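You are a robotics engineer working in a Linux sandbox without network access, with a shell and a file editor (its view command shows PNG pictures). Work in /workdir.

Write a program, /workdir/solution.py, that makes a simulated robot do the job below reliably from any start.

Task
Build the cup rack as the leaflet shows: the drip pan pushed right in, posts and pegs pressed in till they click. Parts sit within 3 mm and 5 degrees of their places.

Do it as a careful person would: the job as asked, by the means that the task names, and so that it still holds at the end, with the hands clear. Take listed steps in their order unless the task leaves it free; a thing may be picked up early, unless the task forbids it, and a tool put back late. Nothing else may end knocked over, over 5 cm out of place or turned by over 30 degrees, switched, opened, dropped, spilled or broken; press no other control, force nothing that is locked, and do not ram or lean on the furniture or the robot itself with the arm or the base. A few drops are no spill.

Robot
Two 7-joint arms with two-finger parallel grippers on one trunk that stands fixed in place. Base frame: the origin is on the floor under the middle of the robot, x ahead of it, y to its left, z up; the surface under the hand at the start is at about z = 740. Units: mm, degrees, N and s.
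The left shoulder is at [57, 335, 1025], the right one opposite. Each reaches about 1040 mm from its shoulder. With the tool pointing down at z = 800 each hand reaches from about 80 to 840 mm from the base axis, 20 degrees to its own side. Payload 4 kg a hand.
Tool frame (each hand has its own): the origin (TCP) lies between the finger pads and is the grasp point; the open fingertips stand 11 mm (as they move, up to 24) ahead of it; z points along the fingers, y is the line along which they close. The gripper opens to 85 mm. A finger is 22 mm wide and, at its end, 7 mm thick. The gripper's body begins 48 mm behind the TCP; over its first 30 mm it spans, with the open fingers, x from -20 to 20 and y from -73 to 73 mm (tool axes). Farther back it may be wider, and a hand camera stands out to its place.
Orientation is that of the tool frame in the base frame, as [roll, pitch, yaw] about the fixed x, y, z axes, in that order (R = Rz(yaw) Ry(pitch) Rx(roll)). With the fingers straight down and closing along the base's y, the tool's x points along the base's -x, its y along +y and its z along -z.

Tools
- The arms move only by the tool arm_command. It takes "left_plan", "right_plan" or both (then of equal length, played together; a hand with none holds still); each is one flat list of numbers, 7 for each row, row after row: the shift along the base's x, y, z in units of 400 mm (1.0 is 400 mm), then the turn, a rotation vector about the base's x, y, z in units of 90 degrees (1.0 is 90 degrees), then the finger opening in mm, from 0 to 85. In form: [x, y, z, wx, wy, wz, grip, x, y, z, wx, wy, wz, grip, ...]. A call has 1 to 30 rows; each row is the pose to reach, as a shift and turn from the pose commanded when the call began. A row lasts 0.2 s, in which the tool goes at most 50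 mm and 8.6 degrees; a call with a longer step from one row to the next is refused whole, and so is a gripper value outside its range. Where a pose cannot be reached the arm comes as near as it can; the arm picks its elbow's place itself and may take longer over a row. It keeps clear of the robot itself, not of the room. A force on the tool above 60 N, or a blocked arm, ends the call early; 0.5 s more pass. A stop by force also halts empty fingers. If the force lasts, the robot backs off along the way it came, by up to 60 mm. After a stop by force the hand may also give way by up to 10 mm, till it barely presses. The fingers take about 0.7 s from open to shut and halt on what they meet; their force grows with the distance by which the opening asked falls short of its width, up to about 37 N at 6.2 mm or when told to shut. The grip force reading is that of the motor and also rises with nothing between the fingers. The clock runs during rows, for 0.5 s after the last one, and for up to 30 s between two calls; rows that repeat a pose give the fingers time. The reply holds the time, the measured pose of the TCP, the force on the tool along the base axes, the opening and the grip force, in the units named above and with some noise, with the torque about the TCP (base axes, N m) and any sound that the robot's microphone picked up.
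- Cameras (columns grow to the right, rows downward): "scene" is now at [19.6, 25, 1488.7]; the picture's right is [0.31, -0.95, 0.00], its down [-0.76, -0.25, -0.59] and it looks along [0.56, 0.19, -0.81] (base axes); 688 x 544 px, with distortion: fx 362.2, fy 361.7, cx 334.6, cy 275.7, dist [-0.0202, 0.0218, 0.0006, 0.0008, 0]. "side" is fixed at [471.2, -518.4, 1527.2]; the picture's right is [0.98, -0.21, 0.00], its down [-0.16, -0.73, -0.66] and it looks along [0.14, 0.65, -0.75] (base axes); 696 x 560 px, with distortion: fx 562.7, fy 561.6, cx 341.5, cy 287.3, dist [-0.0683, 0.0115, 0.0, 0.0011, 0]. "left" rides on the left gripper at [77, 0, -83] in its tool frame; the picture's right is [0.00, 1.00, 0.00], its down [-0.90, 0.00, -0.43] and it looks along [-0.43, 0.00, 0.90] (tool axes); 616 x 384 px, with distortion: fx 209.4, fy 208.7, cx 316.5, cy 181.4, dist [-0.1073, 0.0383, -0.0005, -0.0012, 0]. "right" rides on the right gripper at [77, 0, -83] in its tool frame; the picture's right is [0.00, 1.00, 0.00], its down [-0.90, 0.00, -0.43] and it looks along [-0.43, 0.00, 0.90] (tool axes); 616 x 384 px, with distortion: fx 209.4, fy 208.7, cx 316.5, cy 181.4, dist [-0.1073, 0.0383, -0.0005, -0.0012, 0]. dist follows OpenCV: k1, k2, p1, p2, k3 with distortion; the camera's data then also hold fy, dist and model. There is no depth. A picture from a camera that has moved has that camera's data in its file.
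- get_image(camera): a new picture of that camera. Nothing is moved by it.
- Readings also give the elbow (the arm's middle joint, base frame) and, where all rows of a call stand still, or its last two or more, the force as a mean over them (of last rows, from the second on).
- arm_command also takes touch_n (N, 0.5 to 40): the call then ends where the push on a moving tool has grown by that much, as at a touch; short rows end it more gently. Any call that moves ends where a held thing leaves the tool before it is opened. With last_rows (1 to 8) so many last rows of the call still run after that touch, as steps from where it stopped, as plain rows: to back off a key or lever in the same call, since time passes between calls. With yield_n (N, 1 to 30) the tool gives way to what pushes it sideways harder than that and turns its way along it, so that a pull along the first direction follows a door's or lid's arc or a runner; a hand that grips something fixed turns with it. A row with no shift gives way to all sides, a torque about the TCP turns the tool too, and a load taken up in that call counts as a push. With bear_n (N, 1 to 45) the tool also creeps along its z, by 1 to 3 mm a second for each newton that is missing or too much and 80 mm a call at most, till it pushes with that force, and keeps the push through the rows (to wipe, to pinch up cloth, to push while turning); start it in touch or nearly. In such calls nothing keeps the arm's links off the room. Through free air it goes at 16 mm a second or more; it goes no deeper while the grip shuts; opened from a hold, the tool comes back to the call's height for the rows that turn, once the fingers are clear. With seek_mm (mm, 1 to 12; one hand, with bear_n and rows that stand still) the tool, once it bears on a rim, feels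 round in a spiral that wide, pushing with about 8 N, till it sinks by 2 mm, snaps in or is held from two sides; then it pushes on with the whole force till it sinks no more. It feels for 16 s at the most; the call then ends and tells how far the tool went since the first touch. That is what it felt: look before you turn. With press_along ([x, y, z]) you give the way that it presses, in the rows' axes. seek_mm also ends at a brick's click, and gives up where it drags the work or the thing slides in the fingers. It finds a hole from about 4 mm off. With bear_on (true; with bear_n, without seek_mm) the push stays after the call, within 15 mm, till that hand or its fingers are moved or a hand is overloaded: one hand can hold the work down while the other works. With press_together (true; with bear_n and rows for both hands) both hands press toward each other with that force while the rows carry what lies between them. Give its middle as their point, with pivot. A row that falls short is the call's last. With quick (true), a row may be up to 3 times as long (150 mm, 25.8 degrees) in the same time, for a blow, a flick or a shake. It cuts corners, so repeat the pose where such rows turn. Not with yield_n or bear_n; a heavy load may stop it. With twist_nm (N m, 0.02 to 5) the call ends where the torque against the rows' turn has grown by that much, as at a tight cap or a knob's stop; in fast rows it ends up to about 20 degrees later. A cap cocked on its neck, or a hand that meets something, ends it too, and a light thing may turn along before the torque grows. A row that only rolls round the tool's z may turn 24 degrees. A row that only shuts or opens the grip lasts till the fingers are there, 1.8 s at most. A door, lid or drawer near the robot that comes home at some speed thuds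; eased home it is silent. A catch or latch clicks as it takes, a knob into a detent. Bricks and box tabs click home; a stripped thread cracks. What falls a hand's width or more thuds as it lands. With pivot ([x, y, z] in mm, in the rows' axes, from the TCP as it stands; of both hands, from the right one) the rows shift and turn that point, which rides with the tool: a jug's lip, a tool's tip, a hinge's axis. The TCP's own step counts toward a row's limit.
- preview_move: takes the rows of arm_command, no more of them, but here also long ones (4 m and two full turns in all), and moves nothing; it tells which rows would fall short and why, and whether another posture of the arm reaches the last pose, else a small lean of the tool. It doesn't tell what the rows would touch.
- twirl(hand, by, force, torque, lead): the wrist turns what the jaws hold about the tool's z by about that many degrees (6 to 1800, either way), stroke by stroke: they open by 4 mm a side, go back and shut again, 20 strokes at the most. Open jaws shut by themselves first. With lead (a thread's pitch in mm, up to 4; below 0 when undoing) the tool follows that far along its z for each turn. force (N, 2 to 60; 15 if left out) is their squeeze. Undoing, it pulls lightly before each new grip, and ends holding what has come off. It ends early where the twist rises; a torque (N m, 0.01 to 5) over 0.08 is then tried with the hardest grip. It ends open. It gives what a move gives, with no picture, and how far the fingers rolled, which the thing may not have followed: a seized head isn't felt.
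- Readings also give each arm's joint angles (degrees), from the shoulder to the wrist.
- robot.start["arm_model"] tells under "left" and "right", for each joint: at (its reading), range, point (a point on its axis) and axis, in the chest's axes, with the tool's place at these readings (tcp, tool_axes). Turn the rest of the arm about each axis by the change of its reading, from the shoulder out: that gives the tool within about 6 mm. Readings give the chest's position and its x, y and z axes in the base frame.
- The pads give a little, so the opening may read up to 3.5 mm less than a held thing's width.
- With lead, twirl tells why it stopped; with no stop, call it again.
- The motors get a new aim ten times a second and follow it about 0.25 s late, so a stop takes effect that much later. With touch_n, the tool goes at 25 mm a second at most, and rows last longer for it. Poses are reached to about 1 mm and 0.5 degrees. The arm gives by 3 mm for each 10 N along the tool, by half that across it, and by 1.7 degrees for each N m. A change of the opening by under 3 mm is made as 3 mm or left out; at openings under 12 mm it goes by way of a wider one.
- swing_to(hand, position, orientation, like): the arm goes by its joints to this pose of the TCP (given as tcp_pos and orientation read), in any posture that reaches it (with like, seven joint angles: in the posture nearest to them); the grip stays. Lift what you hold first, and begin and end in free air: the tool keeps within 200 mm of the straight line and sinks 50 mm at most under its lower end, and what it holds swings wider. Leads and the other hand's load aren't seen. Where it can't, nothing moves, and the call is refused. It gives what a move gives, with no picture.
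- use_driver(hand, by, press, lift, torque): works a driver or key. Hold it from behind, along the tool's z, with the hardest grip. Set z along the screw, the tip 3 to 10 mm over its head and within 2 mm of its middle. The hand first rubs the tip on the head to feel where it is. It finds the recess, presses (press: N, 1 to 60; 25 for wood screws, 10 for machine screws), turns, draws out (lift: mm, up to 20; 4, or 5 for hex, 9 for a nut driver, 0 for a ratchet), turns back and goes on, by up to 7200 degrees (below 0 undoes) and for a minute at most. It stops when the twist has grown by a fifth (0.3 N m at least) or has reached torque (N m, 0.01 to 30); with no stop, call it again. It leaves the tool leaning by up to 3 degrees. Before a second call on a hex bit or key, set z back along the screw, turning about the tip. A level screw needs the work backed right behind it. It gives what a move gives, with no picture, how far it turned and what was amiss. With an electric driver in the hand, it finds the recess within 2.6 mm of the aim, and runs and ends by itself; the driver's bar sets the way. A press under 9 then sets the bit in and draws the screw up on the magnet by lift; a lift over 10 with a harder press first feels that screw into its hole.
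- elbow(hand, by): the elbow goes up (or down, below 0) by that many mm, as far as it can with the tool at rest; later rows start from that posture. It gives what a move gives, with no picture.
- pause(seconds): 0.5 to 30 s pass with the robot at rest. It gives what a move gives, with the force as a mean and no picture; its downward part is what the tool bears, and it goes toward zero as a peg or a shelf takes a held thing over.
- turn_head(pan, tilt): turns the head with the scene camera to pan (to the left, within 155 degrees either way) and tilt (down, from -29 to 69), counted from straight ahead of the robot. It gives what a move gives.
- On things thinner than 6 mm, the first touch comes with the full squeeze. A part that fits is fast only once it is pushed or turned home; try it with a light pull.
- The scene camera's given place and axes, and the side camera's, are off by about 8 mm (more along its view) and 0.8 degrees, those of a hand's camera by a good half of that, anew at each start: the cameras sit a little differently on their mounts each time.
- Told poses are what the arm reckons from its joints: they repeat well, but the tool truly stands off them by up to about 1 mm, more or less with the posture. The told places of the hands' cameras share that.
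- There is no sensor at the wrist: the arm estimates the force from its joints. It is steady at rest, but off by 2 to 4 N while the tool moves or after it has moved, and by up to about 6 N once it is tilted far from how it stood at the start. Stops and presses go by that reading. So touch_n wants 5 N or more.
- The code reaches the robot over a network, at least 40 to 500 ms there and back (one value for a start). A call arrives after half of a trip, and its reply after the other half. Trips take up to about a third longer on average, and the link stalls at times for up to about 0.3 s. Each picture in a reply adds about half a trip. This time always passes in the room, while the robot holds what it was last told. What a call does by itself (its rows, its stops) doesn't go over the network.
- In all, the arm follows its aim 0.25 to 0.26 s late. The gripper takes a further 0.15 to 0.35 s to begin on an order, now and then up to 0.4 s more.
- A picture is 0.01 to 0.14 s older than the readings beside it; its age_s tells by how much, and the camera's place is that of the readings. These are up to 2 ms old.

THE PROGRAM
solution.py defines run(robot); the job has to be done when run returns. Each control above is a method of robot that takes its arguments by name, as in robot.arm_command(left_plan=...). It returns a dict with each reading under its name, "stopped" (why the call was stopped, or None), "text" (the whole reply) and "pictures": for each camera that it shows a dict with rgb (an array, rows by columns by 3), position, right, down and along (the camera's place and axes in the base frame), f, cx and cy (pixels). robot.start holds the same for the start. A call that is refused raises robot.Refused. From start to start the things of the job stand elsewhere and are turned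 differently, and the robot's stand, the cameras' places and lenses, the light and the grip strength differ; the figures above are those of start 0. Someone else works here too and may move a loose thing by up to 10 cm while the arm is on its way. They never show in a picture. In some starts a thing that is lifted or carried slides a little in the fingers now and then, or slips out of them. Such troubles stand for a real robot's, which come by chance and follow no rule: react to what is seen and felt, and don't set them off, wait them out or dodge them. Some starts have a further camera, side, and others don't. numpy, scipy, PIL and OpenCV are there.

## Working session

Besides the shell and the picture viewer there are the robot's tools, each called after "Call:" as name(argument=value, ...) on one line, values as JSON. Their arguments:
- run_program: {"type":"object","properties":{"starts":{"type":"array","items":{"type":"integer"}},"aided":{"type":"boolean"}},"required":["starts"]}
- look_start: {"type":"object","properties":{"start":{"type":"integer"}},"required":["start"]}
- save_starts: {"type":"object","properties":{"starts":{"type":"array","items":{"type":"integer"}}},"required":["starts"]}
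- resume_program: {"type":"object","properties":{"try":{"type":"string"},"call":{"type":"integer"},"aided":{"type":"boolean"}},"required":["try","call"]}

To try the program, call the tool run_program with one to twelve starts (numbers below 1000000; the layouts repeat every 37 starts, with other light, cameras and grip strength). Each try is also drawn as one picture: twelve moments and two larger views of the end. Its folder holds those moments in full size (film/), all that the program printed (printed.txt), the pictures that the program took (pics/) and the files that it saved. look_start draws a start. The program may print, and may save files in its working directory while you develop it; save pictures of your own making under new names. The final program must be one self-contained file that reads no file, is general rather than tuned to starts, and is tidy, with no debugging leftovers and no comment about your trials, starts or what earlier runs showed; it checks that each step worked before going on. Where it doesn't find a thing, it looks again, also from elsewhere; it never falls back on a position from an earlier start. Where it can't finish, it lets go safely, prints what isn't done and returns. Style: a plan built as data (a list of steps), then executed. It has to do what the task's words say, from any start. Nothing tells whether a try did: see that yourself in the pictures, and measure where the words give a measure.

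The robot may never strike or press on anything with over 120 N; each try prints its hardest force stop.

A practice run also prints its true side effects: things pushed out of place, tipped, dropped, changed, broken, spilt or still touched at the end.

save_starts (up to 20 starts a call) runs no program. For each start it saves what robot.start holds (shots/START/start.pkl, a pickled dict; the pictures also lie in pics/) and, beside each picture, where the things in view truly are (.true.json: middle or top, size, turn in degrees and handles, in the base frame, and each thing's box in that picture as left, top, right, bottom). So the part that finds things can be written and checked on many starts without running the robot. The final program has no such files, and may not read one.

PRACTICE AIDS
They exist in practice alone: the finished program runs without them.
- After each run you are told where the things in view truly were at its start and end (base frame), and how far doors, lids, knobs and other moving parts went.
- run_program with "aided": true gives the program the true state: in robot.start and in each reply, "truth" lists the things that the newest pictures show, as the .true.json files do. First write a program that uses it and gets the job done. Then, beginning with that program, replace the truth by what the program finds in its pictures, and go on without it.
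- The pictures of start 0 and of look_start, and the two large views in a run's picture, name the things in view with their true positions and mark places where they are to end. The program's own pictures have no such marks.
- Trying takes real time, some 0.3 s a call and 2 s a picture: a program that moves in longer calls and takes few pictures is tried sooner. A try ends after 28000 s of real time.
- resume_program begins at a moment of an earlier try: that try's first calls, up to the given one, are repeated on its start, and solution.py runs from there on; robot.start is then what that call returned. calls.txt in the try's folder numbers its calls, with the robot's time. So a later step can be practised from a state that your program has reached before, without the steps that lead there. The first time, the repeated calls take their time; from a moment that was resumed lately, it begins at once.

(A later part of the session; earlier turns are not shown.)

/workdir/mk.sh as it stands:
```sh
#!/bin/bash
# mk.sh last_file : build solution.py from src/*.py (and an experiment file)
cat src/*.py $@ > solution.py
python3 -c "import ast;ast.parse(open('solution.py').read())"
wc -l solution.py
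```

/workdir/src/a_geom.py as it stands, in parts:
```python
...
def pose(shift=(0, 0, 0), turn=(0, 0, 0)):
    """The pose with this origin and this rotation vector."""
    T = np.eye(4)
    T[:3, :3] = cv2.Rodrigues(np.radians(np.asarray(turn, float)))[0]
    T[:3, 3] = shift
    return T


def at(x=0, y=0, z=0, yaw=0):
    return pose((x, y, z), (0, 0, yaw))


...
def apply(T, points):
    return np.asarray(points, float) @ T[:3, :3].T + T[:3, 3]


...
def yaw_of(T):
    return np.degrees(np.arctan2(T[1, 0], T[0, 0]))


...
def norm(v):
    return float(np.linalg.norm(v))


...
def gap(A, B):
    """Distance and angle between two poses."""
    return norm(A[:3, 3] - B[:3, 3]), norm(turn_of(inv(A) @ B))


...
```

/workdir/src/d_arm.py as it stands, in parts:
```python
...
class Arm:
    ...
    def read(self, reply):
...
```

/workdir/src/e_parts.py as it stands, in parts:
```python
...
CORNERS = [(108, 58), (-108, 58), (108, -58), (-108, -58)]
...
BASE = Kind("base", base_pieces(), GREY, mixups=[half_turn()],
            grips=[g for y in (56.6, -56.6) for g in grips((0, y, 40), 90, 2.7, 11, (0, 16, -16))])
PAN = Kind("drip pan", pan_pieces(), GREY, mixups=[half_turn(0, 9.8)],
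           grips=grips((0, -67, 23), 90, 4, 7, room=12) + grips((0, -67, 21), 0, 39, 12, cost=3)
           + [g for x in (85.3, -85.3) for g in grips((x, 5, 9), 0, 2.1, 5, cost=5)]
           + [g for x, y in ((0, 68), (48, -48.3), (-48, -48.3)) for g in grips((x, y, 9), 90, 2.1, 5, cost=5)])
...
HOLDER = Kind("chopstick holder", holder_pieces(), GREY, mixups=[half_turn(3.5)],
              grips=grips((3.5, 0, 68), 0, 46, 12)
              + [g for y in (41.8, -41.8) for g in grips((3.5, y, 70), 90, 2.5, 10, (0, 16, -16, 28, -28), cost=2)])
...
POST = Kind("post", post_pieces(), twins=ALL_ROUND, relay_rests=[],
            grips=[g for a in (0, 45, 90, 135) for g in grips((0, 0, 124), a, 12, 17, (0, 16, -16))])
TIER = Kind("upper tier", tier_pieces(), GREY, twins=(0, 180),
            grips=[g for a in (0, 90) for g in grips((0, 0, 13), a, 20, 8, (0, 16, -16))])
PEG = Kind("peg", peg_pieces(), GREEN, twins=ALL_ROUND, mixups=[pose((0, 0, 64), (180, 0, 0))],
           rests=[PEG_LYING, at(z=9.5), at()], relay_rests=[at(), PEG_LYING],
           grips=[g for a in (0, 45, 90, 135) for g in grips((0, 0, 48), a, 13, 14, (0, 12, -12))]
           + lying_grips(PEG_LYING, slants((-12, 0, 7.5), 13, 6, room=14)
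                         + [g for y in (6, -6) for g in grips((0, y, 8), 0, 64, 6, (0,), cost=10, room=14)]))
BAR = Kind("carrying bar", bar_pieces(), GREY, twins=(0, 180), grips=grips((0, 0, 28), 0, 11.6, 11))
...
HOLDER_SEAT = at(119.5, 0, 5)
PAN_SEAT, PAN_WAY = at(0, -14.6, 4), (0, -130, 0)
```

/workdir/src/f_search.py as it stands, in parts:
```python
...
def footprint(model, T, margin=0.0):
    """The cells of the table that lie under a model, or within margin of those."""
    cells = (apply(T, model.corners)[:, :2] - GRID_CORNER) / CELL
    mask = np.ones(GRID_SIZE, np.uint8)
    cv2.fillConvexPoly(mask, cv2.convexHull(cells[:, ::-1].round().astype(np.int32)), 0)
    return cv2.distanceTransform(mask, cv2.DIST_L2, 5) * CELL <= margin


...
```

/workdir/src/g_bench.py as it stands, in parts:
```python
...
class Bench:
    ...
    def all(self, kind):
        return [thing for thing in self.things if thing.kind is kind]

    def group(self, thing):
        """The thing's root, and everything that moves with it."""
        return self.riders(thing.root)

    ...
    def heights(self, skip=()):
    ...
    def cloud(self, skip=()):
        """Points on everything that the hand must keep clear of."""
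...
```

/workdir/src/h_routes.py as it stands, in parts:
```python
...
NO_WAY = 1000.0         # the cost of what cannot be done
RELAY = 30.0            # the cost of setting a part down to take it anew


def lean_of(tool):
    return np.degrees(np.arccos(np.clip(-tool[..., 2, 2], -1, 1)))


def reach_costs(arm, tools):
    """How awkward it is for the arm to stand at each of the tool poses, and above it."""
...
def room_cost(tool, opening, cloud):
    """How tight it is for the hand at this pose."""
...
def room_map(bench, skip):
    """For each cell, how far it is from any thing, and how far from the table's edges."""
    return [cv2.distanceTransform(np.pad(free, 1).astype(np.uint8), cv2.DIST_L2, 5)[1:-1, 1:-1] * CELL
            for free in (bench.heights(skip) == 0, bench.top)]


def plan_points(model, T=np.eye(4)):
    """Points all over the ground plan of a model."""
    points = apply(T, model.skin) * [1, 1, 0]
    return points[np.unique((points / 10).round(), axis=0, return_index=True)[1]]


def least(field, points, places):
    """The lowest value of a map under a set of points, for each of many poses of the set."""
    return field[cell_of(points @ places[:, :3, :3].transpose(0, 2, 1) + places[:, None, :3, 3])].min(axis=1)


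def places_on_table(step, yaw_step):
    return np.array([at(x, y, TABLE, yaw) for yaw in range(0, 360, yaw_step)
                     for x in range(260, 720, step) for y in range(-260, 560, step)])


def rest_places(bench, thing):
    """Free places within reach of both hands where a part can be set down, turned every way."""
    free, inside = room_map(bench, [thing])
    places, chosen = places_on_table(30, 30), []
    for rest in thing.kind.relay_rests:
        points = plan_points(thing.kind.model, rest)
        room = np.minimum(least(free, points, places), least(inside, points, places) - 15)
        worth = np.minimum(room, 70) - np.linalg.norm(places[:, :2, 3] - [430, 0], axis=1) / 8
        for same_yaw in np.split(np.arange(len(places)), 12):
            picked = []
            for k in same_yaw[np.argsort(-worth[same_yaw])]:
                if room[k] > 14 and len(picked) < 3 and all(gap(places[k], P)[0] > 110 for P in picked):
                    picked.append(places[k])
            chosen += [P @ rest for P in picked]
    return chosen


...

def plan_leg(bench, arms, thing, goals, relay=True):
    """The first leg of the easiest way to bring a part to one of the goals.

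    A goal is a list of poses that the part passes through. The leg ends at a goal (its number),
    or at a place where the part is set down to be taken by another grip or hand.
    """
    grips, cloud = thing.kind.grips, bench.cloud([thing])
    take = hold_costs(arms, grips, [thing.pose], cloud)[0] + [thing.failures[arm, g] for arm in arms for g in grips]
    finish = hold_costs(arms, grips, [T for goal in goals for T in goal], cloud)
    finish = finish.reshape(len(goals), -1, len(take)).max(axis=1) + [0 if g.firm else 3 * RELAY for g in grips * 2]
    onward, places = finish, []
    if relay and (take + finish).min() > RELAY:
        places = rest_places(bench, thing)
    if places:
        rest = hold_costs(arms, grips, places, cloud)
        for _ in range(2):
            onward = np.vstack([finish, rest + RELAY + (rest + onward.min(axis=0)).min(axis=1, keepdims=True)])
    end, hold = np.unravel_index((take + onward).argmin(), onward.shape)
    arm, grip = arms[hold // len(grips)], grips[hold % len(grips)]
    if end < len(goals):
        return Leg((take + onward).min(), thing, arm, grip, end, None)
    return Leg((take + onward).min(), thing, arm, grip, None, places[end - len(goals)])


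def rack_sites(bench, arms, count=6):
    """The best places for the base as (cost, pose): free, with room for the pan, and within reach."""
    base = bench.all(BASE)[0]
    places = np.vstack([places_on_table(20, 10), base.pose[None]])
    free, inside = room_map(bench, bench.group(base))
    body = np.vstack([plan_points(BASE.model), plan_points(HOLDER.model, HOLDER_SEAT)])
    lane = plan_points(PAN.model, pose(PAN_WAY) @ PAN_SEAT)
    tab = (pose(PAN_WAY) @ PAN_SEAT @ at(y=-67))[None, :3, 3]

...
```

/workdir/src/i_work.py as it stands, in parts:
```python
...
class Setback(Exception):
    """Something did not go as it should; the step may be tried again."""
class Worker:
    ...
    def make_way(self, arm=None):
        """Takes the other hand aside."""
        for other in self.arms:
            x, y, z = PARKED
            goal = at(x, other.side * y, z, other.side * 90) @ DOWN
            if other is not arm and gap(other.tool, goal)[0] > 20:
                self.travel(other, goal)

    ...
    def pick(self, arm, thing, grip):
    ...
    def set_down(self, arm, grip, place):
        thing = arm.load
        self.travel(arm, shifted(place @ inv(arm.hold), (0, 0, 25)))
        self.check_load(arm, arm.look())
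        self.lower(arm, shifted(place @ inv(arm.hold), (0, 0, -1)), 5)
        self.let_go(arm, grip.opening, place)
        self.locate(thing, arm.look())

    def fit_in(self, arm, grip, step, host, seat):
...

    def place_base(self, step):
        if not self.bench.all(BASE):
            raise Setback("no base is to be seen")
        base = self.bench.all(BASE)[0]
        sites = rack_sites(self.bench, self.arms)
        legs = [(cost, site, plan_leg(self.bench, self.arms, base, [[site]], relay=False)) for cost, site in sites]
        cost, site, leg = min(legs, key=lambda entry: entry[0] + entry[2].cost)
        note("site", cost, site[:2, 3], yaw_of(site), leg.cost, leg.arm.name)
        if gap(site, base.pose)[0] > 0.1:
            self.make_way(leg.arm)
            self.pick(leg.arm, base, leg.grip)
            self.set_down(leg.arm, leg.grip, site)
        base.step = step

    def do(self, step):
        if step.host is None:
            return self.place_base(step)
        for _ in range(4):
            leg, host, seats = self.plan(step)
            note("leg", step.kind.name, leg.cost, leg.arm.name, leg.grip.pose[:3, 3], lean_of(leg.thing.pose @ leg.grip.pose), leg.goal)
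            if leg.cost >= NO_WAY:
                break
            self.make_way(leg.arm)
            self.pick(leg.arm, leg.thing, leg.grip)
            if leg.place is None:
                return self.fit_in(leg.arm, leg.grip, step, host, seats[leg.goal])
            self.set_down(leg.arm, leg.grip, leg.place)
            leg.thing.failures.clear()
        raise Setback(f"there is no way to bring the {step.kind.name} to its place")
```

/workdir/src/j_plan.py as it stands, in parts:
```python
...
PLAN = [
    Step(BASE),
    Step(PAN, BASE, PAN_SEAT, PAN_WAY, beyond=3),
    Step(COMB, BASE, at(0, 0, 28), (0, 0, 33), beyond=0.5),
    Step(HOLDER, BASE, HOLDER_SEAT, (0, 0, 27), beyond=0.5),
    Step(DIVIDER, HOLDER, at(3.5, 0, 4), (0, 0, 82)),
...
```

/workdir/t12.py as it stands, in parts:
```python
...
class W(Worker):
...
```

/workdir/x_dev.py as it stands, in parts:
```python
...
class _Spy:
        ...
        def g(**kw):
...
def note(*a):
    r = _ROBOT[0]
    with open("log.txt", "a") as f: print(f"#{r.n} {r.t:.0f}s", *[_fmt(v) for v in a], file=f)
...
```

View /workdir/v/a.png

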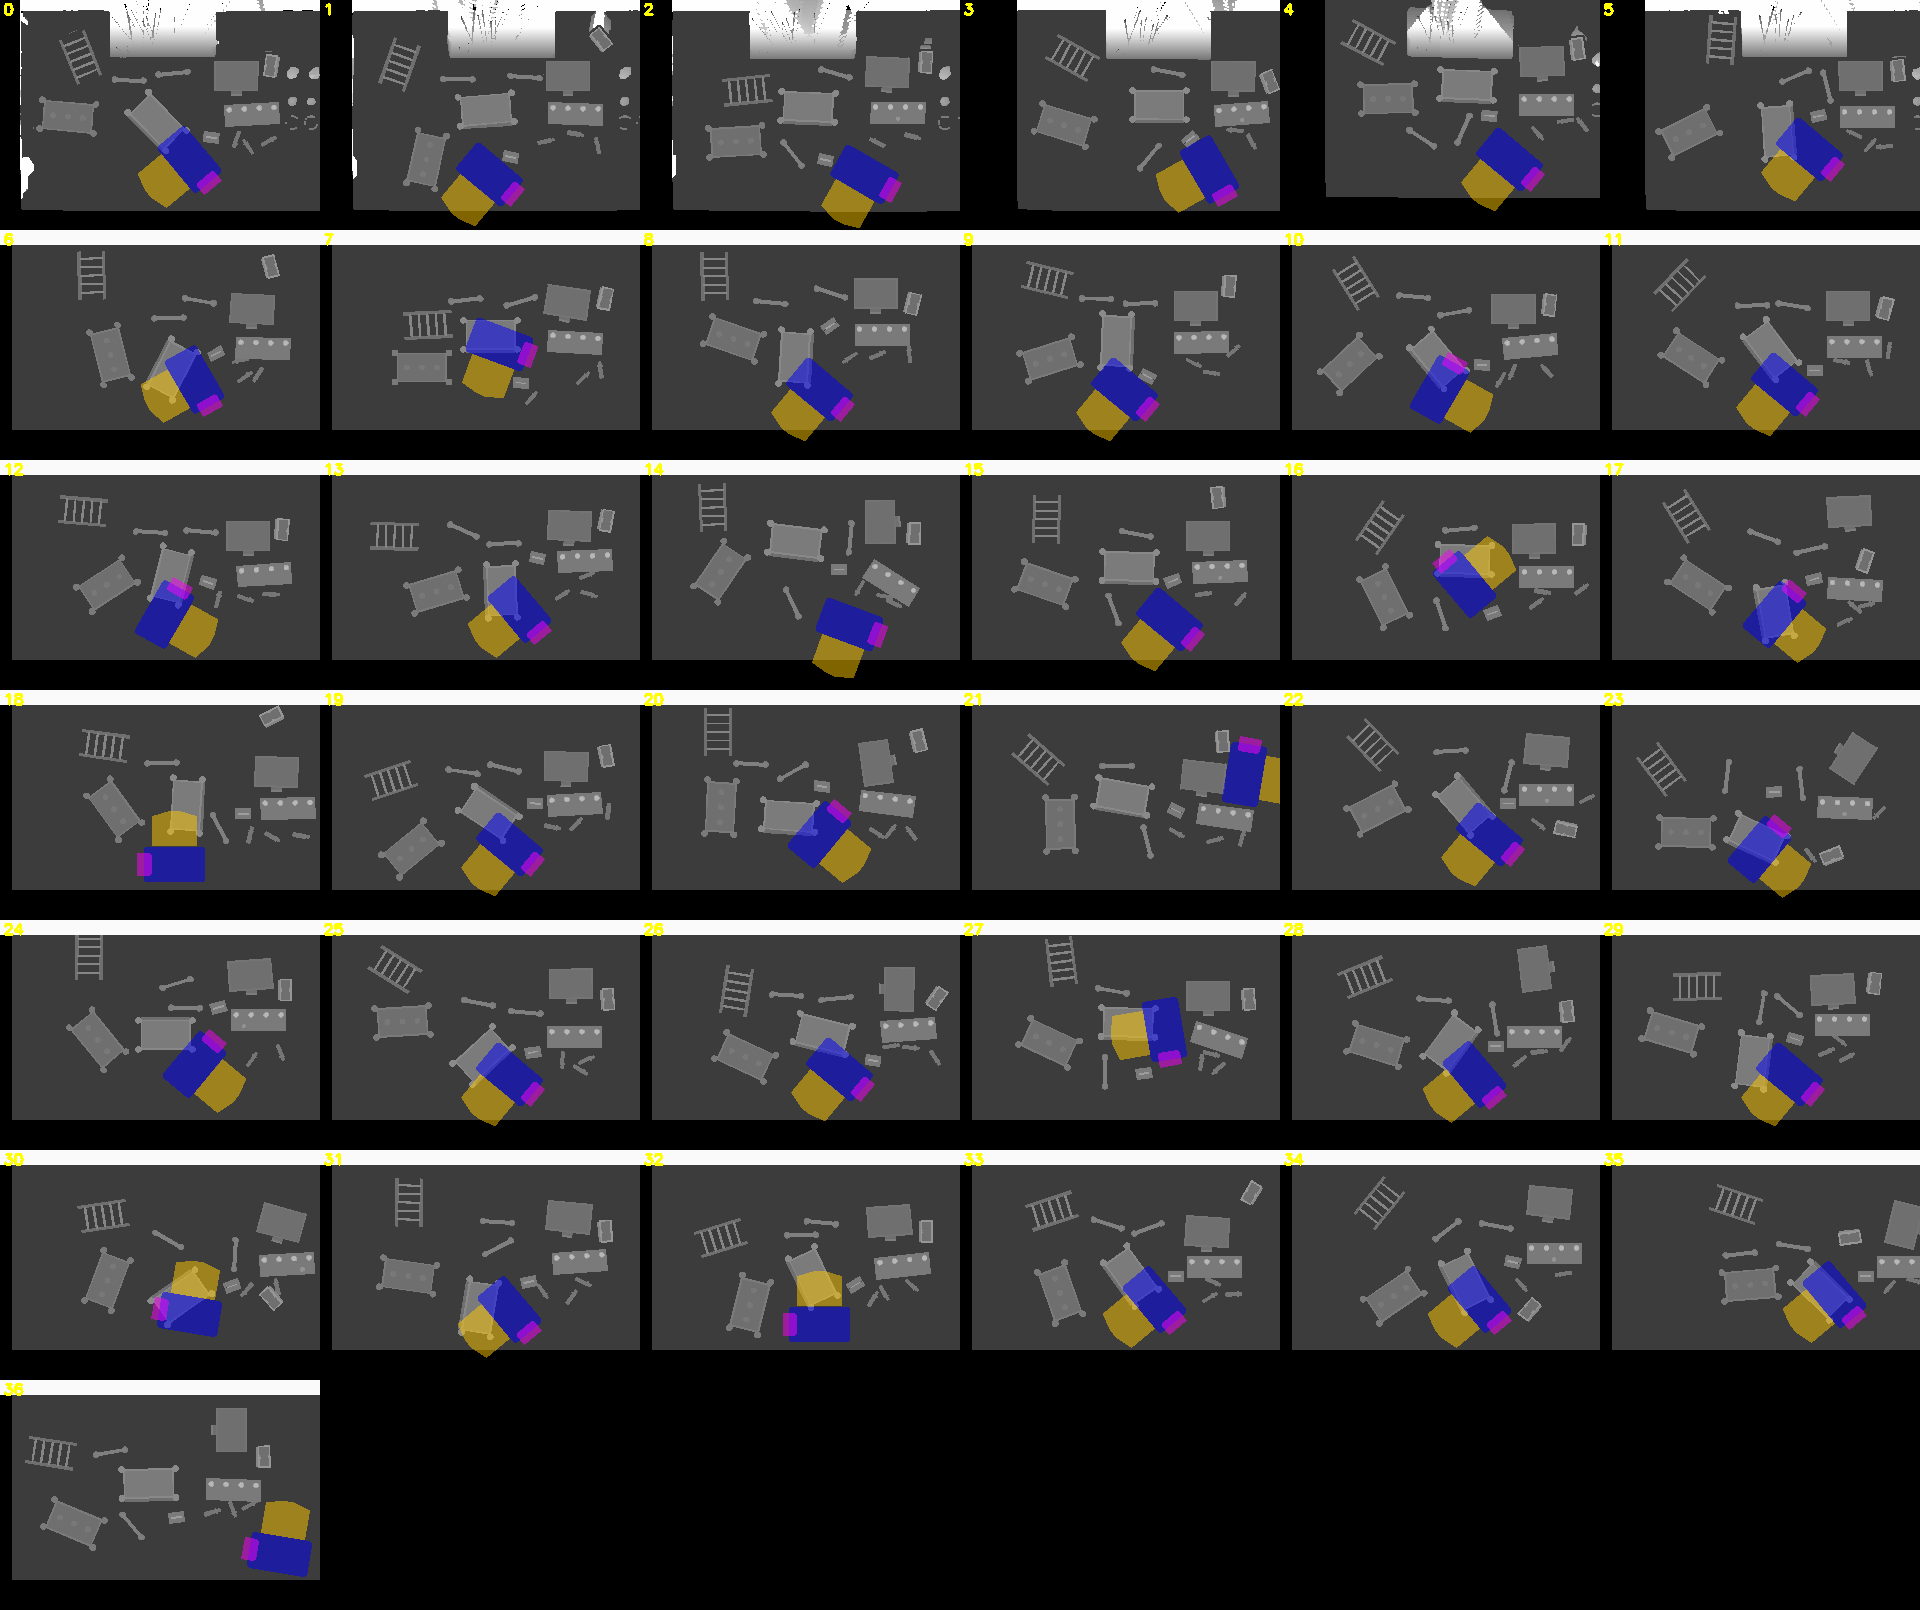

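```bash
cd /workdir && python3 - <<'EOF'
p='src/h_routes.py'; s=open(p).read()
a=s.index('def rack_sites')
s=s[:a]+'''def small_parts(bench):
    return [thing for thing in bench.things if thing.kind in (PEG, BAR) and not thing.host]


def crowding(points, sites):
    """The cost of a small part at these points, for a rack at each site: by the rack, or in the pan's lane."""
    points = ((points - sites[:, None, :3, 3]) @ sites[:, :3, :3])[..., :2]
    rack, lane = (np.linalg.norm(np.maximum(0, np.abs(points - middle) - half), axis=2).min(axis=1)
                  for middle, half in (((13, 0), (133, 70)), ((0, -145), (87, 70))))
    return np.maximum(0, 85 - rack) ** 2 / 40 + np.maximum(0, 32 - lane) ** 2 / 10


def rack_sites(bench, arms, count=6):
    """The best places for the base as (cost, pose): free, with room for the pan, and within reach."""
    base = bench.all(BASE)[0]
    places = np.vstack([places_on_table(20, 10), base.pose[None]])
    free, inside = room_map(bench, bench.group(base) + small_parts(bench))
    body = np.vstack([plan_points(BASE.model), plan_points(HOLDER.model, HOLDER_SEAT)])
    lane = plan_points(PAN.model, pose(PAN_WAY) @ PAN_SEAT)
    tab = (pose(PAN_WAY) @ PAN_SEAT @ at(y=-67))[None, :3, 3]

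    def reach(arm, points):
        distance = np.linalg.norm(points @ places[:, :2, :3].transpose(0, 2, 1) + places[:, None, :2, 3]
                                  - arm.pivots[1, :2], axis=2)
        return (np.maximum(0, np.maximum(distance - 660, 320 - distance)).max(axis=1) / 20) ** 2

    edge = least(inside, body[::3], places)
    cost = np.where(edge < 25, NO_WAY, np.maximum(0, 100 - edge) ** 2 / 300)
    cost += np.maximum(0, 30 - least(inside, lane[::5], places)) / 3
    for points, wanted in ((body, 32), (lane, 24)):
        room = least(free, points, places)
        cost += np.where(room < 10, NO_WAY, np.maximum(0, wanted - room) ** 2 / 15)
    for thing in small_parts(bench):
        cost += np.minimum(CLEARING, crowding(apply(thing.pose, thing.kind.model.corners[::4]), places))
    cost += np.maximum(0, 260 - (places @ np.r_[tab[0], 1])[:, 0]) ** 2 / 200
    corners = np.c_[CORNERS, [0] * 4]
    for kind, points in ((PAN, tab), (HOLDER, HOLDER_SEAT[None, :3, 3]), (POST, corners), (TIER, np.zeros((1, 3)))):
        for thing in bench.all(kind)[:1]:
            nearest = min(arms, key=lambda arm: norm(thing.pose[:2, 3] - arm.pivots[1, :2]))
            cost += reach(nearest, points)
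    cost[:-1] += 10
    best = []
    for k in np.argsort(cost)[:400]:
        if cost[k] < NO_WAY and len(best) < count and all(np.dot(gap(places[k], P), (1, 2)) > 50 for _, P in best):
            best.append((cost[k], places[k]))
    return best
'''
s=s.replace('''RELAY = 30.0            # the cost of setting a part down to take it anew
''','''RELAY = 30.0            # the cost of setting a part down to take it anew
CLEARING = 22.0         # the cost of moving a small part out of the rack's way
''')
s=s.replace('''def rest_places(bench, thing):
    """Free places within reach of both hands where a part can be set down, turned every way."""
    free, inside = room_map(bench, [thing])
''','''def rest_places(bench, thing, site=None):
    """Free places within easy reach where a part can be set down, turned every way; if given, off the rack's site."""
    free, inside = room_map(bench, [thing])
    if site is not None:
        free[footprint(BASE.model, site, 80) | footprint(HOLDER.model, site @ HOLDER_SEAT, 80)
             | footprint(PAN.model, site @ pose(PAN_WAY) @ PAN_SEAT, 35)] = 0
''')
open(p,'w').write(s)
p='src/i_work.py'; s=open(p).read()
a=s.index('    def place_base'); b=s.index('    def do(')
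s=s[:a]+'''    def bring(self, leg, place):
        self.make_way(leg.arm)
        self.pick(leg.arm, leg.thing, leg.grip)
        self.set_down(leg.arm, leg.grip, place)
        leg.thing.failures.clear()

    def place_base(self, step):
        """Clears a site for the rack and sets the base there."""
        if not self.bench.all(BASE):
            raise Setback("no base is to be seen")
        base, small = self.bench.all(BASE)[0], small_parts(self.bench)
        sites = [(cost + plan_leg(self.bench, self.arms, base, [[site]], False, small).cost, site)
                 for cost, site in rack_sites(self.bench, self.arms)]
        if not sites:
            raise Setback("there is no room for the rack")
        cost, site = min(sites, key=lambda entry: entry[0])
        note("site", cost, site[:2, 3], yaw_of(site))
        for thing in small:
            if crowding(apply(thing.pose, thing.kind.model.corners[::4]), site[None])[0] > CLEARING:
                places = rest_places(self.bench, thing, site)
                leg = plan_leg(self.bench, self.arms, thing, [[place] for place in places], False)
                note("clear", thing.kind.name, leg.cost)
                if leg.cost < NO_WAY:
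                    self.bring(leg, places[leg.goal])
        if gap(site, base.pose)[0] > 0.1:
            leg = plan_leg(self.bench, self.arms, base, [[site]], False)
            if leg.cost >= NO_WAY:
                raise Setback("there is no way to bring the base to a free site")
            self.bring(leg, site)
        base.step = step

'''+s[b:]
s=s.replace('''            self.make_way(leg.arm)
            self.pick(leg.arm, leg.thing, leg.grip)
            if leg.place is None:
                return self.fit_in(leg.arm, leg.grip, step, host, seats[leg.goal])
            self.set_down(leg.arm, leg.grip, leg.place)
            leg.thing.failures.clear()
''','''            if leg.place is None:
                self.make_way(leg.arm)
                self.pick(leg.arm, leg.thing, leg.grip)
                return self.fit_in(leg.arm, leg.grip, step, host, seats[leg.goal])
            self.bring(leg, leg.place)
''')
open(p,'w').write(s)
p='src/h_routes.py'; s=open(p).read()
s=s.replace("def plan_leg(bench, arms, thing, goals, relay=True):","def plan_leg(bench, arms, thing, goals, relay=True, skip=()):").replace("bench.cloud([thing])","bench.cloud([thing, *skip])")
open(p,'w').write(s)
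EOF
./mk.sh x_dev.py; (timeout 570 python3 t12.py 0 1 2 3 4 5 6 7 8 9 10 11 12 13 14 15 16 17 18 > v/o1.txt 2>&1 &  timeout 570 python3 t12.py 19 20 21 22 23 24 25 26 27 28 29 30 31 32 33 34 35 36 > v/o2.txt 2>&1; wait; cat v/o1.txt v/o2.txt | sed -E 's/ (post|tier|divi):[lr][0-9]+\/[0-9]+\([0-9]\)//g; s/ peg:[lr](0|12)\/(0|12)\([0-9]\)/./g' | cut -c1-250)
```

```text
1723 solution.py
0 41s base:l16> pan:r16> pan:r16/16(7) comb:l16/16(18) hold:r0/0(4) peg:l45>. peg:r32>. peg:r32>. bar:l0/0(0) bar:l16/16(1)
1 48s peg:r0> peg:l0> base:l16> pan:r0> pan:l16/16(7) comb:l16/16(4) hold:r28/28(21) peg:l45>. peg:r32>. peg:l32>. bar:l0/0(0) bar:l16/16(2)
2 47s peg:r0> base:l16> pan:r16> pan:r16/16(10) comb:l0/0(0) hold:r16/16(16). peg:r0> peg:l45>. peg:l0> peg:l45>. bar:r16/16(1) bar:r32/32(6)
3 37s bar:l0> base:l16> pan:r16> pan:r16/16(7) comb:l16/16(1) hold:r0/0(4). peg:r32>. peg:r0> peg:r45>. bar:l0/0(0) bar:r32/32(16)
4 47s peg:r0> base:l16> pan:r0/0(34) comb:l16/16(30) hold:r16/16(26) peg:r32>. peg:r32>. peg:r0> peg:l45>. bar:r0/0(0) bar:l0/0(0)
5 45s base:r16> pan:r16> pan:r16/16(7) comb:l32/32(45) hold:r16/16(5) peg:r32>. peg:r32>. peg:r45>. bar:r16/16(1) bar:l16/16(1)
6 49s base:l16> pan:r16> pan:r0/0(16) comb:l32/32(31) hold:r32/32(6) peg:r32>. peg:l0> peg:r45>. FAIL there is no way to bring the peg to its place
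7 35s base:l16> pan:r16> pan:r0/0(16) comb:l16/16(3) hold:r16/16(1) peg:l45>. peg:r45>. peg:r45>. bar:l16/16(1) bar:l16/16(1)
8 42s peg:l0> base:r16> pan:l32> pan:l0/0(16) comb:l32/32(31) hold:r16/16(1) peg:l45>. peg:l32>. peg:r32>. bar:l0/0(0) FAIL there is no way to bring the carrying bar to its place
9 45s base:l16> pan:r0> pan:r32/32(12) comb:l16/16(12) hold:r16/16(1) peg:l32>. peg:r0> peg:l45>. peg:r0> peg:l45>. bar:l16/16(1) bar:l0/0(3)
10 36s base:r16> pan:l16> pan:l16/16(13) comb:l32/32(22) hold:r16/16(1) peg:l32>. peg:r32>. peg:r45>. bar:l0/0(0) bar:l16/16(8)
11 55s base:l16> pan:l16> pan:l16/16(7) comb:l32/32(6) hold:r0/0(0) peg:l0> peg:r45>. peg:r0> peg:r45>. FAIL there is no way to bring the peg to its place
12 35s base:l16> pan:l16> pan:l16/16(9) comb:l32/32(6) hold:r16/16(1) peg:r45>. peg:l45>. peg:r32>. bar:l0/0(0) bar:l32/32(8)
19 40s base:l16> pan:l16> pan:r0/0(16) comb:l0/0(3) hold:r16/16(5) peg:l32>. peg:r32>. peg:l58>. bar:l0/0(0) bar:l0/0(0)
20 49s base:l16> pan:r16> pan:l16/16(7) comb:l32/32(32) hold:r16/16(2) peg:l45>. peg:l0> peg:l45>. peg:r45>. bar:l0/0(0) bar:l16/16(1)
21 49s bar:r0> peg:l0> base:l16> pan:r16> pan:r16/16(7) comb:l16/16(2) hold:r16/16(5) peg:l45>. peg:l32>. peg:l0> peg:r45>. bar:l0/0(0) bar:l32/32(6)
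22 27s base:l16> pan:r0/0(18) comb:l16/16(10) hold:r0/0(0). peg:l32>. peg:l32>. bar:r16/16(1) bar:l32/32(30)
23 26s peg:r32> base:l16> pan:r32> pan:r0/0(24) comb:l0/0(6) hold:r0/0(0). peg:r45>. peg:l45>. bar:l0/0(0) bar:r16/16(1)
24 34s base:l16> pan:r0/0(23) comb:l32/32(34) hold:r0/0(6). peg:r32>. peg:l0> peg:l45>. bar:l0/0(0) bar:l16/16(2)
25 45s base:r16> pan:r16/16(9) comb:l32/32(13) hold:r0/0(0) peg:r32>. peg:l0> peg:l45>. peg:l45>. bar:l0/0(0) bar:l0/0(0)
26 33s base:l16> pan:r16/16(43) comb:l16/16(1) hold:r0/0(0) peg:r32>. FAIL there is no way to bring the peg to its place
27 47s peg:l0> peg:r0> peg:l0> base:l16> pan:l16> pan:r16/16(7) comb:l32/32(30) hold:r0/0(0) peg:l45>. peg:l45>. peg:l32>. bar:r16/16(1) bar:l0/0(1)
28 49s base:l16> pan:r16> pan:r16/16(10) comb:l16/16(16) hold:r0/0(0) peg:r32>. peg:r0> peg:r45>. peg:l0> peg:r45>. bar:l0/0(0) bar:l0/0(0)
29 61s base:l16> pan:l16> pan:r16/16(7) comb:l16/16(19) hold:r16/16(1) peg:l0> peg:l45>. peg:l0> peg:l45>. FAIL there is no way to bring the peg to its place
30 26s base:l16> pan:r0/0(45) comb:l16/16(22) hold:r0/0(0). peg:l45>. peg:r32>. bar:l0/0(0) bar:r0/0(0)
31 40s base:l16> pan:r0/0(17) comb:l16/16(22) hold:r0/0(0) peg:r32>. peg:l32>. peg:l0> peg:l45>. bar:l0/0(0) bar:l16/16(2)
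```

```bash
cd /workdir && cat > t13.py <<'EOF'
from t12 import *
def dbg(k):
    w=W(k)
    for st in PLAN:
        try: w.do(st)
        except Setback as e:
            print(k, e, w.bench.all(BASE)[0].pose[:2,3], round(yaw_of(w.bench.all(BASE)[0].pose)))
            b=w.bench
            for th in [t for t in b.all(st.kind) if not t.step]:
                cloud=b.cloud([th]); print(th.pose[:3,3].round(), round(yaw_of(th.pose)), [(round(float(lean_of(th.pose@g.pose))), min(round(float(reach_costs(a,(th.pose@g.pose)[None])[0])) for a in w.arms), round(room_cost(th.pose@g.pose,g.opening,cloud))) for g in th.kind.grips if lean_of(th.pose@g.pose)<40])
            im=cv2.applyColorMap((np.clip(b.heights()*1.0+30*(b.heights()>0),0,255)).astype(np.uint8),cv2.COLORMAP_JET)[::-1,::-1]
            cv2.imwrite(f'v/h{k}.png',cv2.resize(im[30:,60:300],None,fx=2,fy=2,interpolation=0))
            return
    print(k,'ok')
for k in map(int,sys.argv[1:]): dbg(k)
EOF
(python3 t13.py 6 8 11 26 29 > v/o1.txt 2>&1; python3 t12.py 13 14 15 16 17 18 32 33 34 35 36 > v/o2.txt 2>&1) > /dev/null 2>&1 &
echo started
```

```text
started
```

Call:
run_program(starts=[0,2,5,9,12,20], aided=true)

```text
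start 0: the program ran to its end; ended at 758 s after 430 calls; force stops 0; side effects: none; picture: runs/011_start0/film.png
truly, at the start (base frame, mm): cup rack base middle [553.0, 250.0, 768.0], turned -135.0 degrees; drip pan middle [724.0, -65.0, 755.0], turned -90.0 degrees; saucer comb middle [807.0, 556.0, 763.0], turned 22.0 degrees; chopstick holder middle [775.0, -207.0, 780.0], turned 83.0 degrees; divider middle [488.0, 34.0, 789.0], turned -97.0 degrees; upper tier middle [572.0, 607.0, 752.0], turned 85.0 degrees; carrying bar middle [718.0, 361.0, 757.0], turned 178.0 degrees; carrying bar middle [746.0, 188.0, 757.0], turned 5.0 degrees; rack post middle [599.0, -38.0, 816.0], turned 93.0 degrees; rack post middle [602.0, -98.0, 816.0], turned 93.0 degrees; rack post middle [605.0, -158.0, 816.0], turned 93.0 degrees; rack post middle [609.0, -218.0, 816.0], turned 93.0 degrees; cup peg middle [479.0, -68.0, 748.0], turned 54.0 degrees; cup peg middle [451.0, -114.0, 748.0], turned 139.0 degrees; cup peg middle [473.0, -195.0, 748.0], turned -166.0 degrees; post block middle [582.0, -129.0, 752.0], turned -87.0 degrees
truly, at the end (base frame, mm): cup rack base middle [407.0, 116.0, 768.0], turned -139.0 degrees; drip pan middle [396.0, 127.0, 759.0], turned -139.0 degrees; saucer comb middle [407.0, 117.0, 791.0], turned -140.0 degrees; chopstick holder middle [316.0, 38.0, 785.0], turned -139.0 degrees; divider middle [313.0, 34.0, 794.0], turned -139.0 degrees; upper tier middle [415.0, 102.0, 881.0], turned 48.0 degrees; carrying bar middle [718.0, 361.0, 757.0], turned 178.0 degrees; carrying bar middle [746.0, 188.0, 757.0], turned 5.0 degrees; rack post middle [363.0, 1.0, 848.0], turned 40.0 degrees; rack post middle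 [527.0, 142.0, 848.0], turned 32.0 degrees; rack post middle [287.0, 90.0, 848.0], turned 40.0 degrees; rack post middle [451.0, 230.0, 848.0], turned 41.0 degrees; cup peg middle [479.0, -68.0, 748.0], turned 54.0 degrees; cup peg middle [451.0, -114.0, 748.0], turned 139.0 degrees; cup peg middle [473.0, -195.0, 748.0], turned -166.0 degrees; sealing ring middle [544.0, -445.0, 754.0], turned 90.0 degrees
Not done: peg
Not done: peg
Not done: peg
Not done: carrying bar
Not done: carrying bar

start 2: the program ran to its end; ended at 717 s after 347 calls; force stops 3, the hardest at 67 N; side effects: none; picture: runs/011_start2/film.png
truly, at the start (base frame, mm): cup rack base middle [611.0, 203.0, 768.0], turned -92.0 degrees; drip pan middle [740.0, -113.0, 755.0], turned -92.0 degrees; saucer comb middle [677.0, 448.0, 763.0], turned 96.0 degrees; chopstick holder middle [789.0, -265.0, 780.0], turned -92.0 degrees; divider middle [398.0, 135.0, 789.0], turned -101.0 degrees; upper tier middle [473.0, 494.0, 752.0], turned 93.0 degrees; carrying bar middle [423.0, 267.0, 757.0], turned 128.0 degrees; carrying bar middle [745.0, 95.0, 757.0], turned 164.0 degrees; rack post middle [610.0, -65.0, 816.0], turned 90.0 degrees; rack post middle [610.0, -125.0, 816.0], turned 90.0 degrees; rack post middle [610.0, -185.0, 816.0], turned 90.0 degrees; rack post middle [610.0, -245.0, 816.0], turned 90.0 degrees; cup peg middle [471.0, -72.0, 748.0], turned 170.0 degrees; cup peg middle [564.0, -155.0, 782.0], turned 90.0 degrees; cup peg middle [494.0, -213.0, 748.0], turned 0.0 degrees; post block middle [588.0, -155.0, 752.0], turned -90.0 degrees
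truly, at the end (base frame, mm): cup rack base middle [361.0, -36.0, 768.0], turned 0.0 degrees; drip pan middle [360.0, -51.0, 759.0], turned 0.0 degrees; saucer comb middle [361.0, -36.0, 791.0], turned 0.0 degrees; chopstick holder middle [480.0, -36.0, 785.0], turned 0.0 degrees; divider middle [484.0, -36.0, 794.0], turned -180.0 degrees; upper tier middle [473.0, 494.0, 752.0], turned 93.0 degrees; carrying bar middle [423.0, 267.0, 757.0], turned 128.0 degrees; carrying bar middle [745.0, 95.0, 757.0], turned 164.0 degrees; rack post middle [469.0, 22.0, 848.0], turned -180.0 degrees; rack post middle [253.0, 22.0, 848.0], turned -180.0 degrees; rack post middle [469.0, -94.0, 848.0], turned 180.0 degrees; rack post middle [167.0, -129.0, 55.0], turned -174.0 degrees; cup peg middle [315.0, 130.0, 748.0], turned 123.0 degrees; cup peg middle [564.0, -155.0, 782.0], turned 90.0 degrees; cup peg middle [494.0, -213.0, 748.0], turned 0.0 degrees; sealing ring middle [544.0, -495.0, 754.0], turned 90.0 degrees
Not done: post
Not done: upper tier
Not done: peg
Not done: peg
Not done: peg
Not done: carrying bar
Not done: carrying bar

start 5: the program ran to its end; ended at 691 s after 377 calls; force stops 0; side effects: none; picture: runs/011_start5/film.png
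truly, at the start (base frame, mm): cup rack base middle [513.0, 169.0, 768.0], turned 4.0 degrees; drip pan middle [724.0, -165.0, 755.0], turned -90.0 degrees; saucer comb middle [877.0, 392.0, 763.0], turned 176.0 degrees; chopstick holder middle [756.0, -312.0, 780.0], turned -85.0 degrees; divider middle [573.0, 3.0, 789.0], turned -78.0 degrees; upper tier middle [509.0, 520.0, 752.0], turned 117.0 degrees; carrying bar middle [733.0, 96.0, 757.0], turned 23.0 degrees; carrying bar middle [691.0, -30.0, 757.0], turned 105.0 degrees; rack post middle [591.0, -100.0, 816.0], turned 90.0 degrees; rack post middle [591.0, -160.0, 816.0], turned 90.0 degrees; rack post middle [591.0, -220.0, 816.0], turned 90.0 degrees; rack post middle [591.0, -280.0, 816.0], turned 90.0 degrees; cup peg middle [503.0, -138.0, 748.0], turned 172.0 degrees; cup peg middle [458.0, -203.0, 748.0], turned -147.0 degrees; cup peg middle [452.0, -259.0, 748.0], turned -162.0 degrees; post block middle [569.0, -190.0, 752.0], turned -90.0 degrees
truly, at the end (base frame, mm): cup rack base middle [570.0, 1.0, 768.0], turned -178.0 degrees; drip pan middle [570.0, 16.0, 759.0], turned -178.0 degrees; saucer comb middle [571.0, 2.0, 791.0], turned -178.0 degrees; chopstick holder middle [451.0, -3.0, 785.0], turned -178.0 degrees; divider middle [447.0, -2.0, 794.0], turned -178.0 degrees; upper tier middle [509.0, 520.0, 752.0], turned 117.0 degrees; carrying bar middle [733.0, 96.0, 757.0], turned 23.0 degrees; carrying bar middle [717.0, -58.0, 757.0], turned 136.0 degrees; rack post middle [464.0, -61.0, 848.0], turned 2.0 degrees; rack post middle [680.0, -53.0, 848.0], turned 2.0 degrees; rack post middle [460.0, 55.0, 848.0], turned 2.0 degrees; rack post middle [576.0, -369.0, 764.0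], turned 162.0 degrees; cup peg middle [503.0, -138.0, 748.0], turned 172.0 degrees; cup peg middle [458.0, -203.0, 748.0], turned -147.0 degrees; cup peg middle [452.0, -259.0, 748.0], turned -162.0 degrees; sealing ring middle [544.0, -545.0, 754.0], turned 90.0 degrees
Not done: post
Not done: upper tier
Not done: peg
Not done: peg
Not done: peg
Not done: carrying bar
Not done: carrying bar

start 9: the program ran to its end; ended at 790 s after 425 calls; force stops 0; side effects: none; picture: runs/011_start9/film.png
truly, at the start (base frame, mm): cup rack base middle [594.0, 253.0, 768.0], turned -2.0 degrees; drip pan middle [724.0, -65.0, 755.0], turned -90.0 degrees; saucer comb middle [838.0, 529.0, 763.0], turned -103.0 degrees; chopstick holder middle [813.0, -198.0, 780.0], turned -94.0 degrees; divider middle [453.0, 128.0, 789.0], turned -117.0 degrees; upper tier middle [522.0, 518.0, 752.0], turned -72.0 degrees; carrying bar middle [763.0, 332.0, 757.0], turned 179.0 degrees; carrying bar middle [744.0, 156.0, 757.0], turned -179.0 degrees; rack post middle [607.0, 2.0, 816.0], turned 91.0 degrees; rack post middle [608.0, -58.0, 816.0], turned 91.0 degrees; rack post middle [610.0, -118.0, 816.0], turned 91.0 degrees; rack post middle [611.0, -178.0, 816.0], turned 91.0 degrees; cup peg middle [506.0, -57.0, 748.0], turned 153.0 degrees; cup peg middle [467.0, -127.0, 748.0], turned 172.0 degrees; cup peg middle [555.0, -216.0, 748.0], turned -138.0 degrees; post block middle [587.0, -89.0, 752.0], turned -89.0 degrees
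truly, at the end (base frame, mm): cup rack base middle [361.0, 13.0, 768.0], turned -1.0 degrees; drip pan middle [360.0, -30.0, 759.0], turned -1.0 degrees; saucer comb middle [361.0, 12.0, 791.0], turned -1.0 degrees; chopstick holder middle [480.0, 10.0, 785.0], turned -1.0 degrees; divider middle [484.0, 9.0, 794.0], turned 179.0 degrees; upper tier middle [522.0, 518.0, 752.0], turned -72.0 degrees; carrying bar middle [763.0, 332.0, 757.0], turned 179.0 degrees; carrying bar middle [744.0, 156.0, 757.0], turned -179.0 degrees; rack post middle [470.0, 68.0, 848.0], turned 179.0 degrees; rack post middle [254.0, 73.0, 848.0], turned 179.0 degrees; rack post middle [467.0, -48.0, 848.0], turned 179.0 degrees; rack post middle [610.0, -178.0, 816.0], turned 91.0 degrees; cup peg middle [322.0, 159.0, 748.0], turned -105.0 degrees; cup peg middle [591.0, 100.0, 748.0], turned -105.0 degrees; cup peg middle [555.0, -216.0, 748.0], turned -138.0 degrees; sealing ring middle [544.0, -445.0, 754.0], turned 90.0 degrees
Not done: post
Not done: upper tier
Not done: peg
Not done: peg
Not done: peg
Not done: carrying bar
Not done: carrying bar

start 12: the program ran to its end; ended at 967 s after 441 calls; force stops 0; side effects: none; picture: runs/011_start12/film.png
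truly, at the start (base frame, mm): cup rack base middle [576.0, 195.0, 768.0], turned -14.0 degrees; drip pan middle [724.0, -115.0, 755.0], turned -90.0 degrees; saucer comb middle [833.0, 546.0, 763.0], turned -95.0 degrees; chopstick holder middle [760.0, -250.0, 780.0], turned -94.0 degrees; divider middle [549.0, 46.0, 789.0], turned -107.0 degrees; upper tier middle [539.0, 450.0, 752.0], turned -57.0 degrees; carrying bar middle [749.0, 276.0, 757.0], turned 177.0 degrees; carrying bar middle [752.0, 74.0, 757.0], turned 176.0 degrees; rack post middle [596.0, -88.0, 816.0], turned 94.0 degrees; rack post middle [600.0, -148.0, 816.0], turned 94.0 degrees; rack post middle [603.0, -208.0, 816.0], turned 94.0 degrees; rack post middle [607.0, -267.0, 816.0], turned 94.0 degrees; cup peg middle [480.0, 6.0, 748.0], turned -103.0 degrees; cup peg middle [484.0, -104.0, 748.0], turned 162.0 degrees; cup peg middle [500.0, -206.0, 748.0], turned 179.0 degrees; post block middle [580.0, -179.0, 752.0], turned -86.0 degrees
truly, at the end (base frame, mm): cup rack base middle [301.0, 158.0, 768.0], turned 88.0 degrees; drip pan middle [316.0, 156.0, 759.0], turned 88.0 degrees; saucer comb middle [300.0, 158.0, 791.0], turned 88.0 degrees; chopstick holder middle [304.0, 277.0, 785.0], turned 88.0 degrees; divider middle [304.0, 282.0, 794.0], turned -91.0 degrees; upper tier middle [539.0, 450.0, 752.0], turned -57.0 degrees; carrying bar middle [749.0, 276.0, 757.0], turned 177.0 degrees; carrying bar middle [752.0, 74.0, 757.0], turned 176.0 degrees; rack post middle [246.0, 267.0, 848.0], turned -92.0 degrees; rack post middle [240.0, 51.0, 848.0], turned -99.0 degrees; rack post middle [362.0, 264.0, 848.0], turned 58.0 degrees; rack post middle [609.0, -266.0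, 816.0], turned 104.0 degrees; cup peg middle [480.0, 6.0, 748.0], turned -103.0 degrees; cup peg middle [484.0, -104.0, 748.0], turned 162.0 degrees; cup peg middle [500.0, -206.0, 748.0], turned 179.0 degrees; sealing ring middle [544.0, -495.0, 754.0], turned 90.0 degrees
Not done: post
Not done: upper tier
Not done: peg
Not done: peg
Not done: peg
Not done: carrying bar
Not done: carrying bar

start 20: the program ran to its end; ended at 501 s after 272 calls; force stops 0; side effects: none; picture: runs/011_start20/film.png
truly, at the start (base frame, mm): cup rack base middle [533.0, 282.0, 768.0], turned -94.0 degrees; drip pan middle [749.0, -76.0, 755.0], turned 8.0 degrees; saucer comb middle [870.0, 566.0, 763.0], turned 180.0 degrees; chopstick holder middle [834.0, -235.0, 780.0], turned -76.0 degrees; divider middle [652.0, 150.0, 789.0], turned -94.0 degrees; upper tier middle [569.0, 555.0, 752.0], turned -3.0 degrees; carrying bar middle [742.0, 434.0, 757.0], turned 178.0 degrees; carrying bar middle [711.0, 266.0, 757.0], turned -151.0 degrees; rack post middle [616.0, -24.0, 816.0], turned 83.0 degrees; rack post middle [608.0, -83.0, 816.0], turned 83.0 degrees; rack post middle [601.0, -143.0, 816.0], turned 83.0 degrees; rack post middle [593.0, -202.0, 816.0], turned 83.0 degrees; cup peg middle [465.0, -69.0, 748.0], turned 148.0 degrees; cup peg middle [473.0, -124.0, 748.0], turned -130.0 degrees; cup peg middle [464.0, -207.0, 748.0], turned -54.0 degrees; post block middle [583.0, -110.0, 752.0], turned -97.0 degrees
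truly, at the end (base frame, mm): cup rack base middle [339.0, 121.0, 768.0], turned 80.0 degrees; drip pan middle [354.0, 119.0, 759.0], turned 80.0 degrees; saucer comb middle [339.0, 120.0, 791.0], turned -100.0 degrees; chopstick holder middle [360.0, 238.0, 785.0], turned 80.0 degrees; divider middle [593.0, 189.0, 741.0], turned -179.0 degrees; upper tier middle [569.0, 555.0, 752.0], turned -3.0 degrees; carrying bar middle [742.0, 434.0, 757.0], turned 178.0 degrees; carrying bar middle [711.0, 266.0, 757.0], turned -151.0 degrees; rack post middle [616.0, -24.0, 816.0], turned 83.0 degrees; rack post middle [608.0, -83.0, 816.0], turned 83.0 degrees; rack post middle [601.0, -143.0, 816.0], turned 83.0 degrees; rack post middle [593.0, -202.0, 816.0], turned 83.0 degrees; cup peg middle [465.0, -69.0, 748.0], turned 148.0 degrees; cup peg middle [473.0, -124.0, 748.0], turned -130.0 degrees; cup peg middle [464.0, -207.0, 748.0], turned -54.0 degrees; sealing ring middle [544.0, -445.0, 754.0], turned 90.0 degrees
Not done: divider
Not done: post
Not done: post
Not done: post
Not done: post
Not done: upper tier
Not done: peg
Not done: peg
Not done: peg
Not done: carrying bar
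Not done: carrying bar
```

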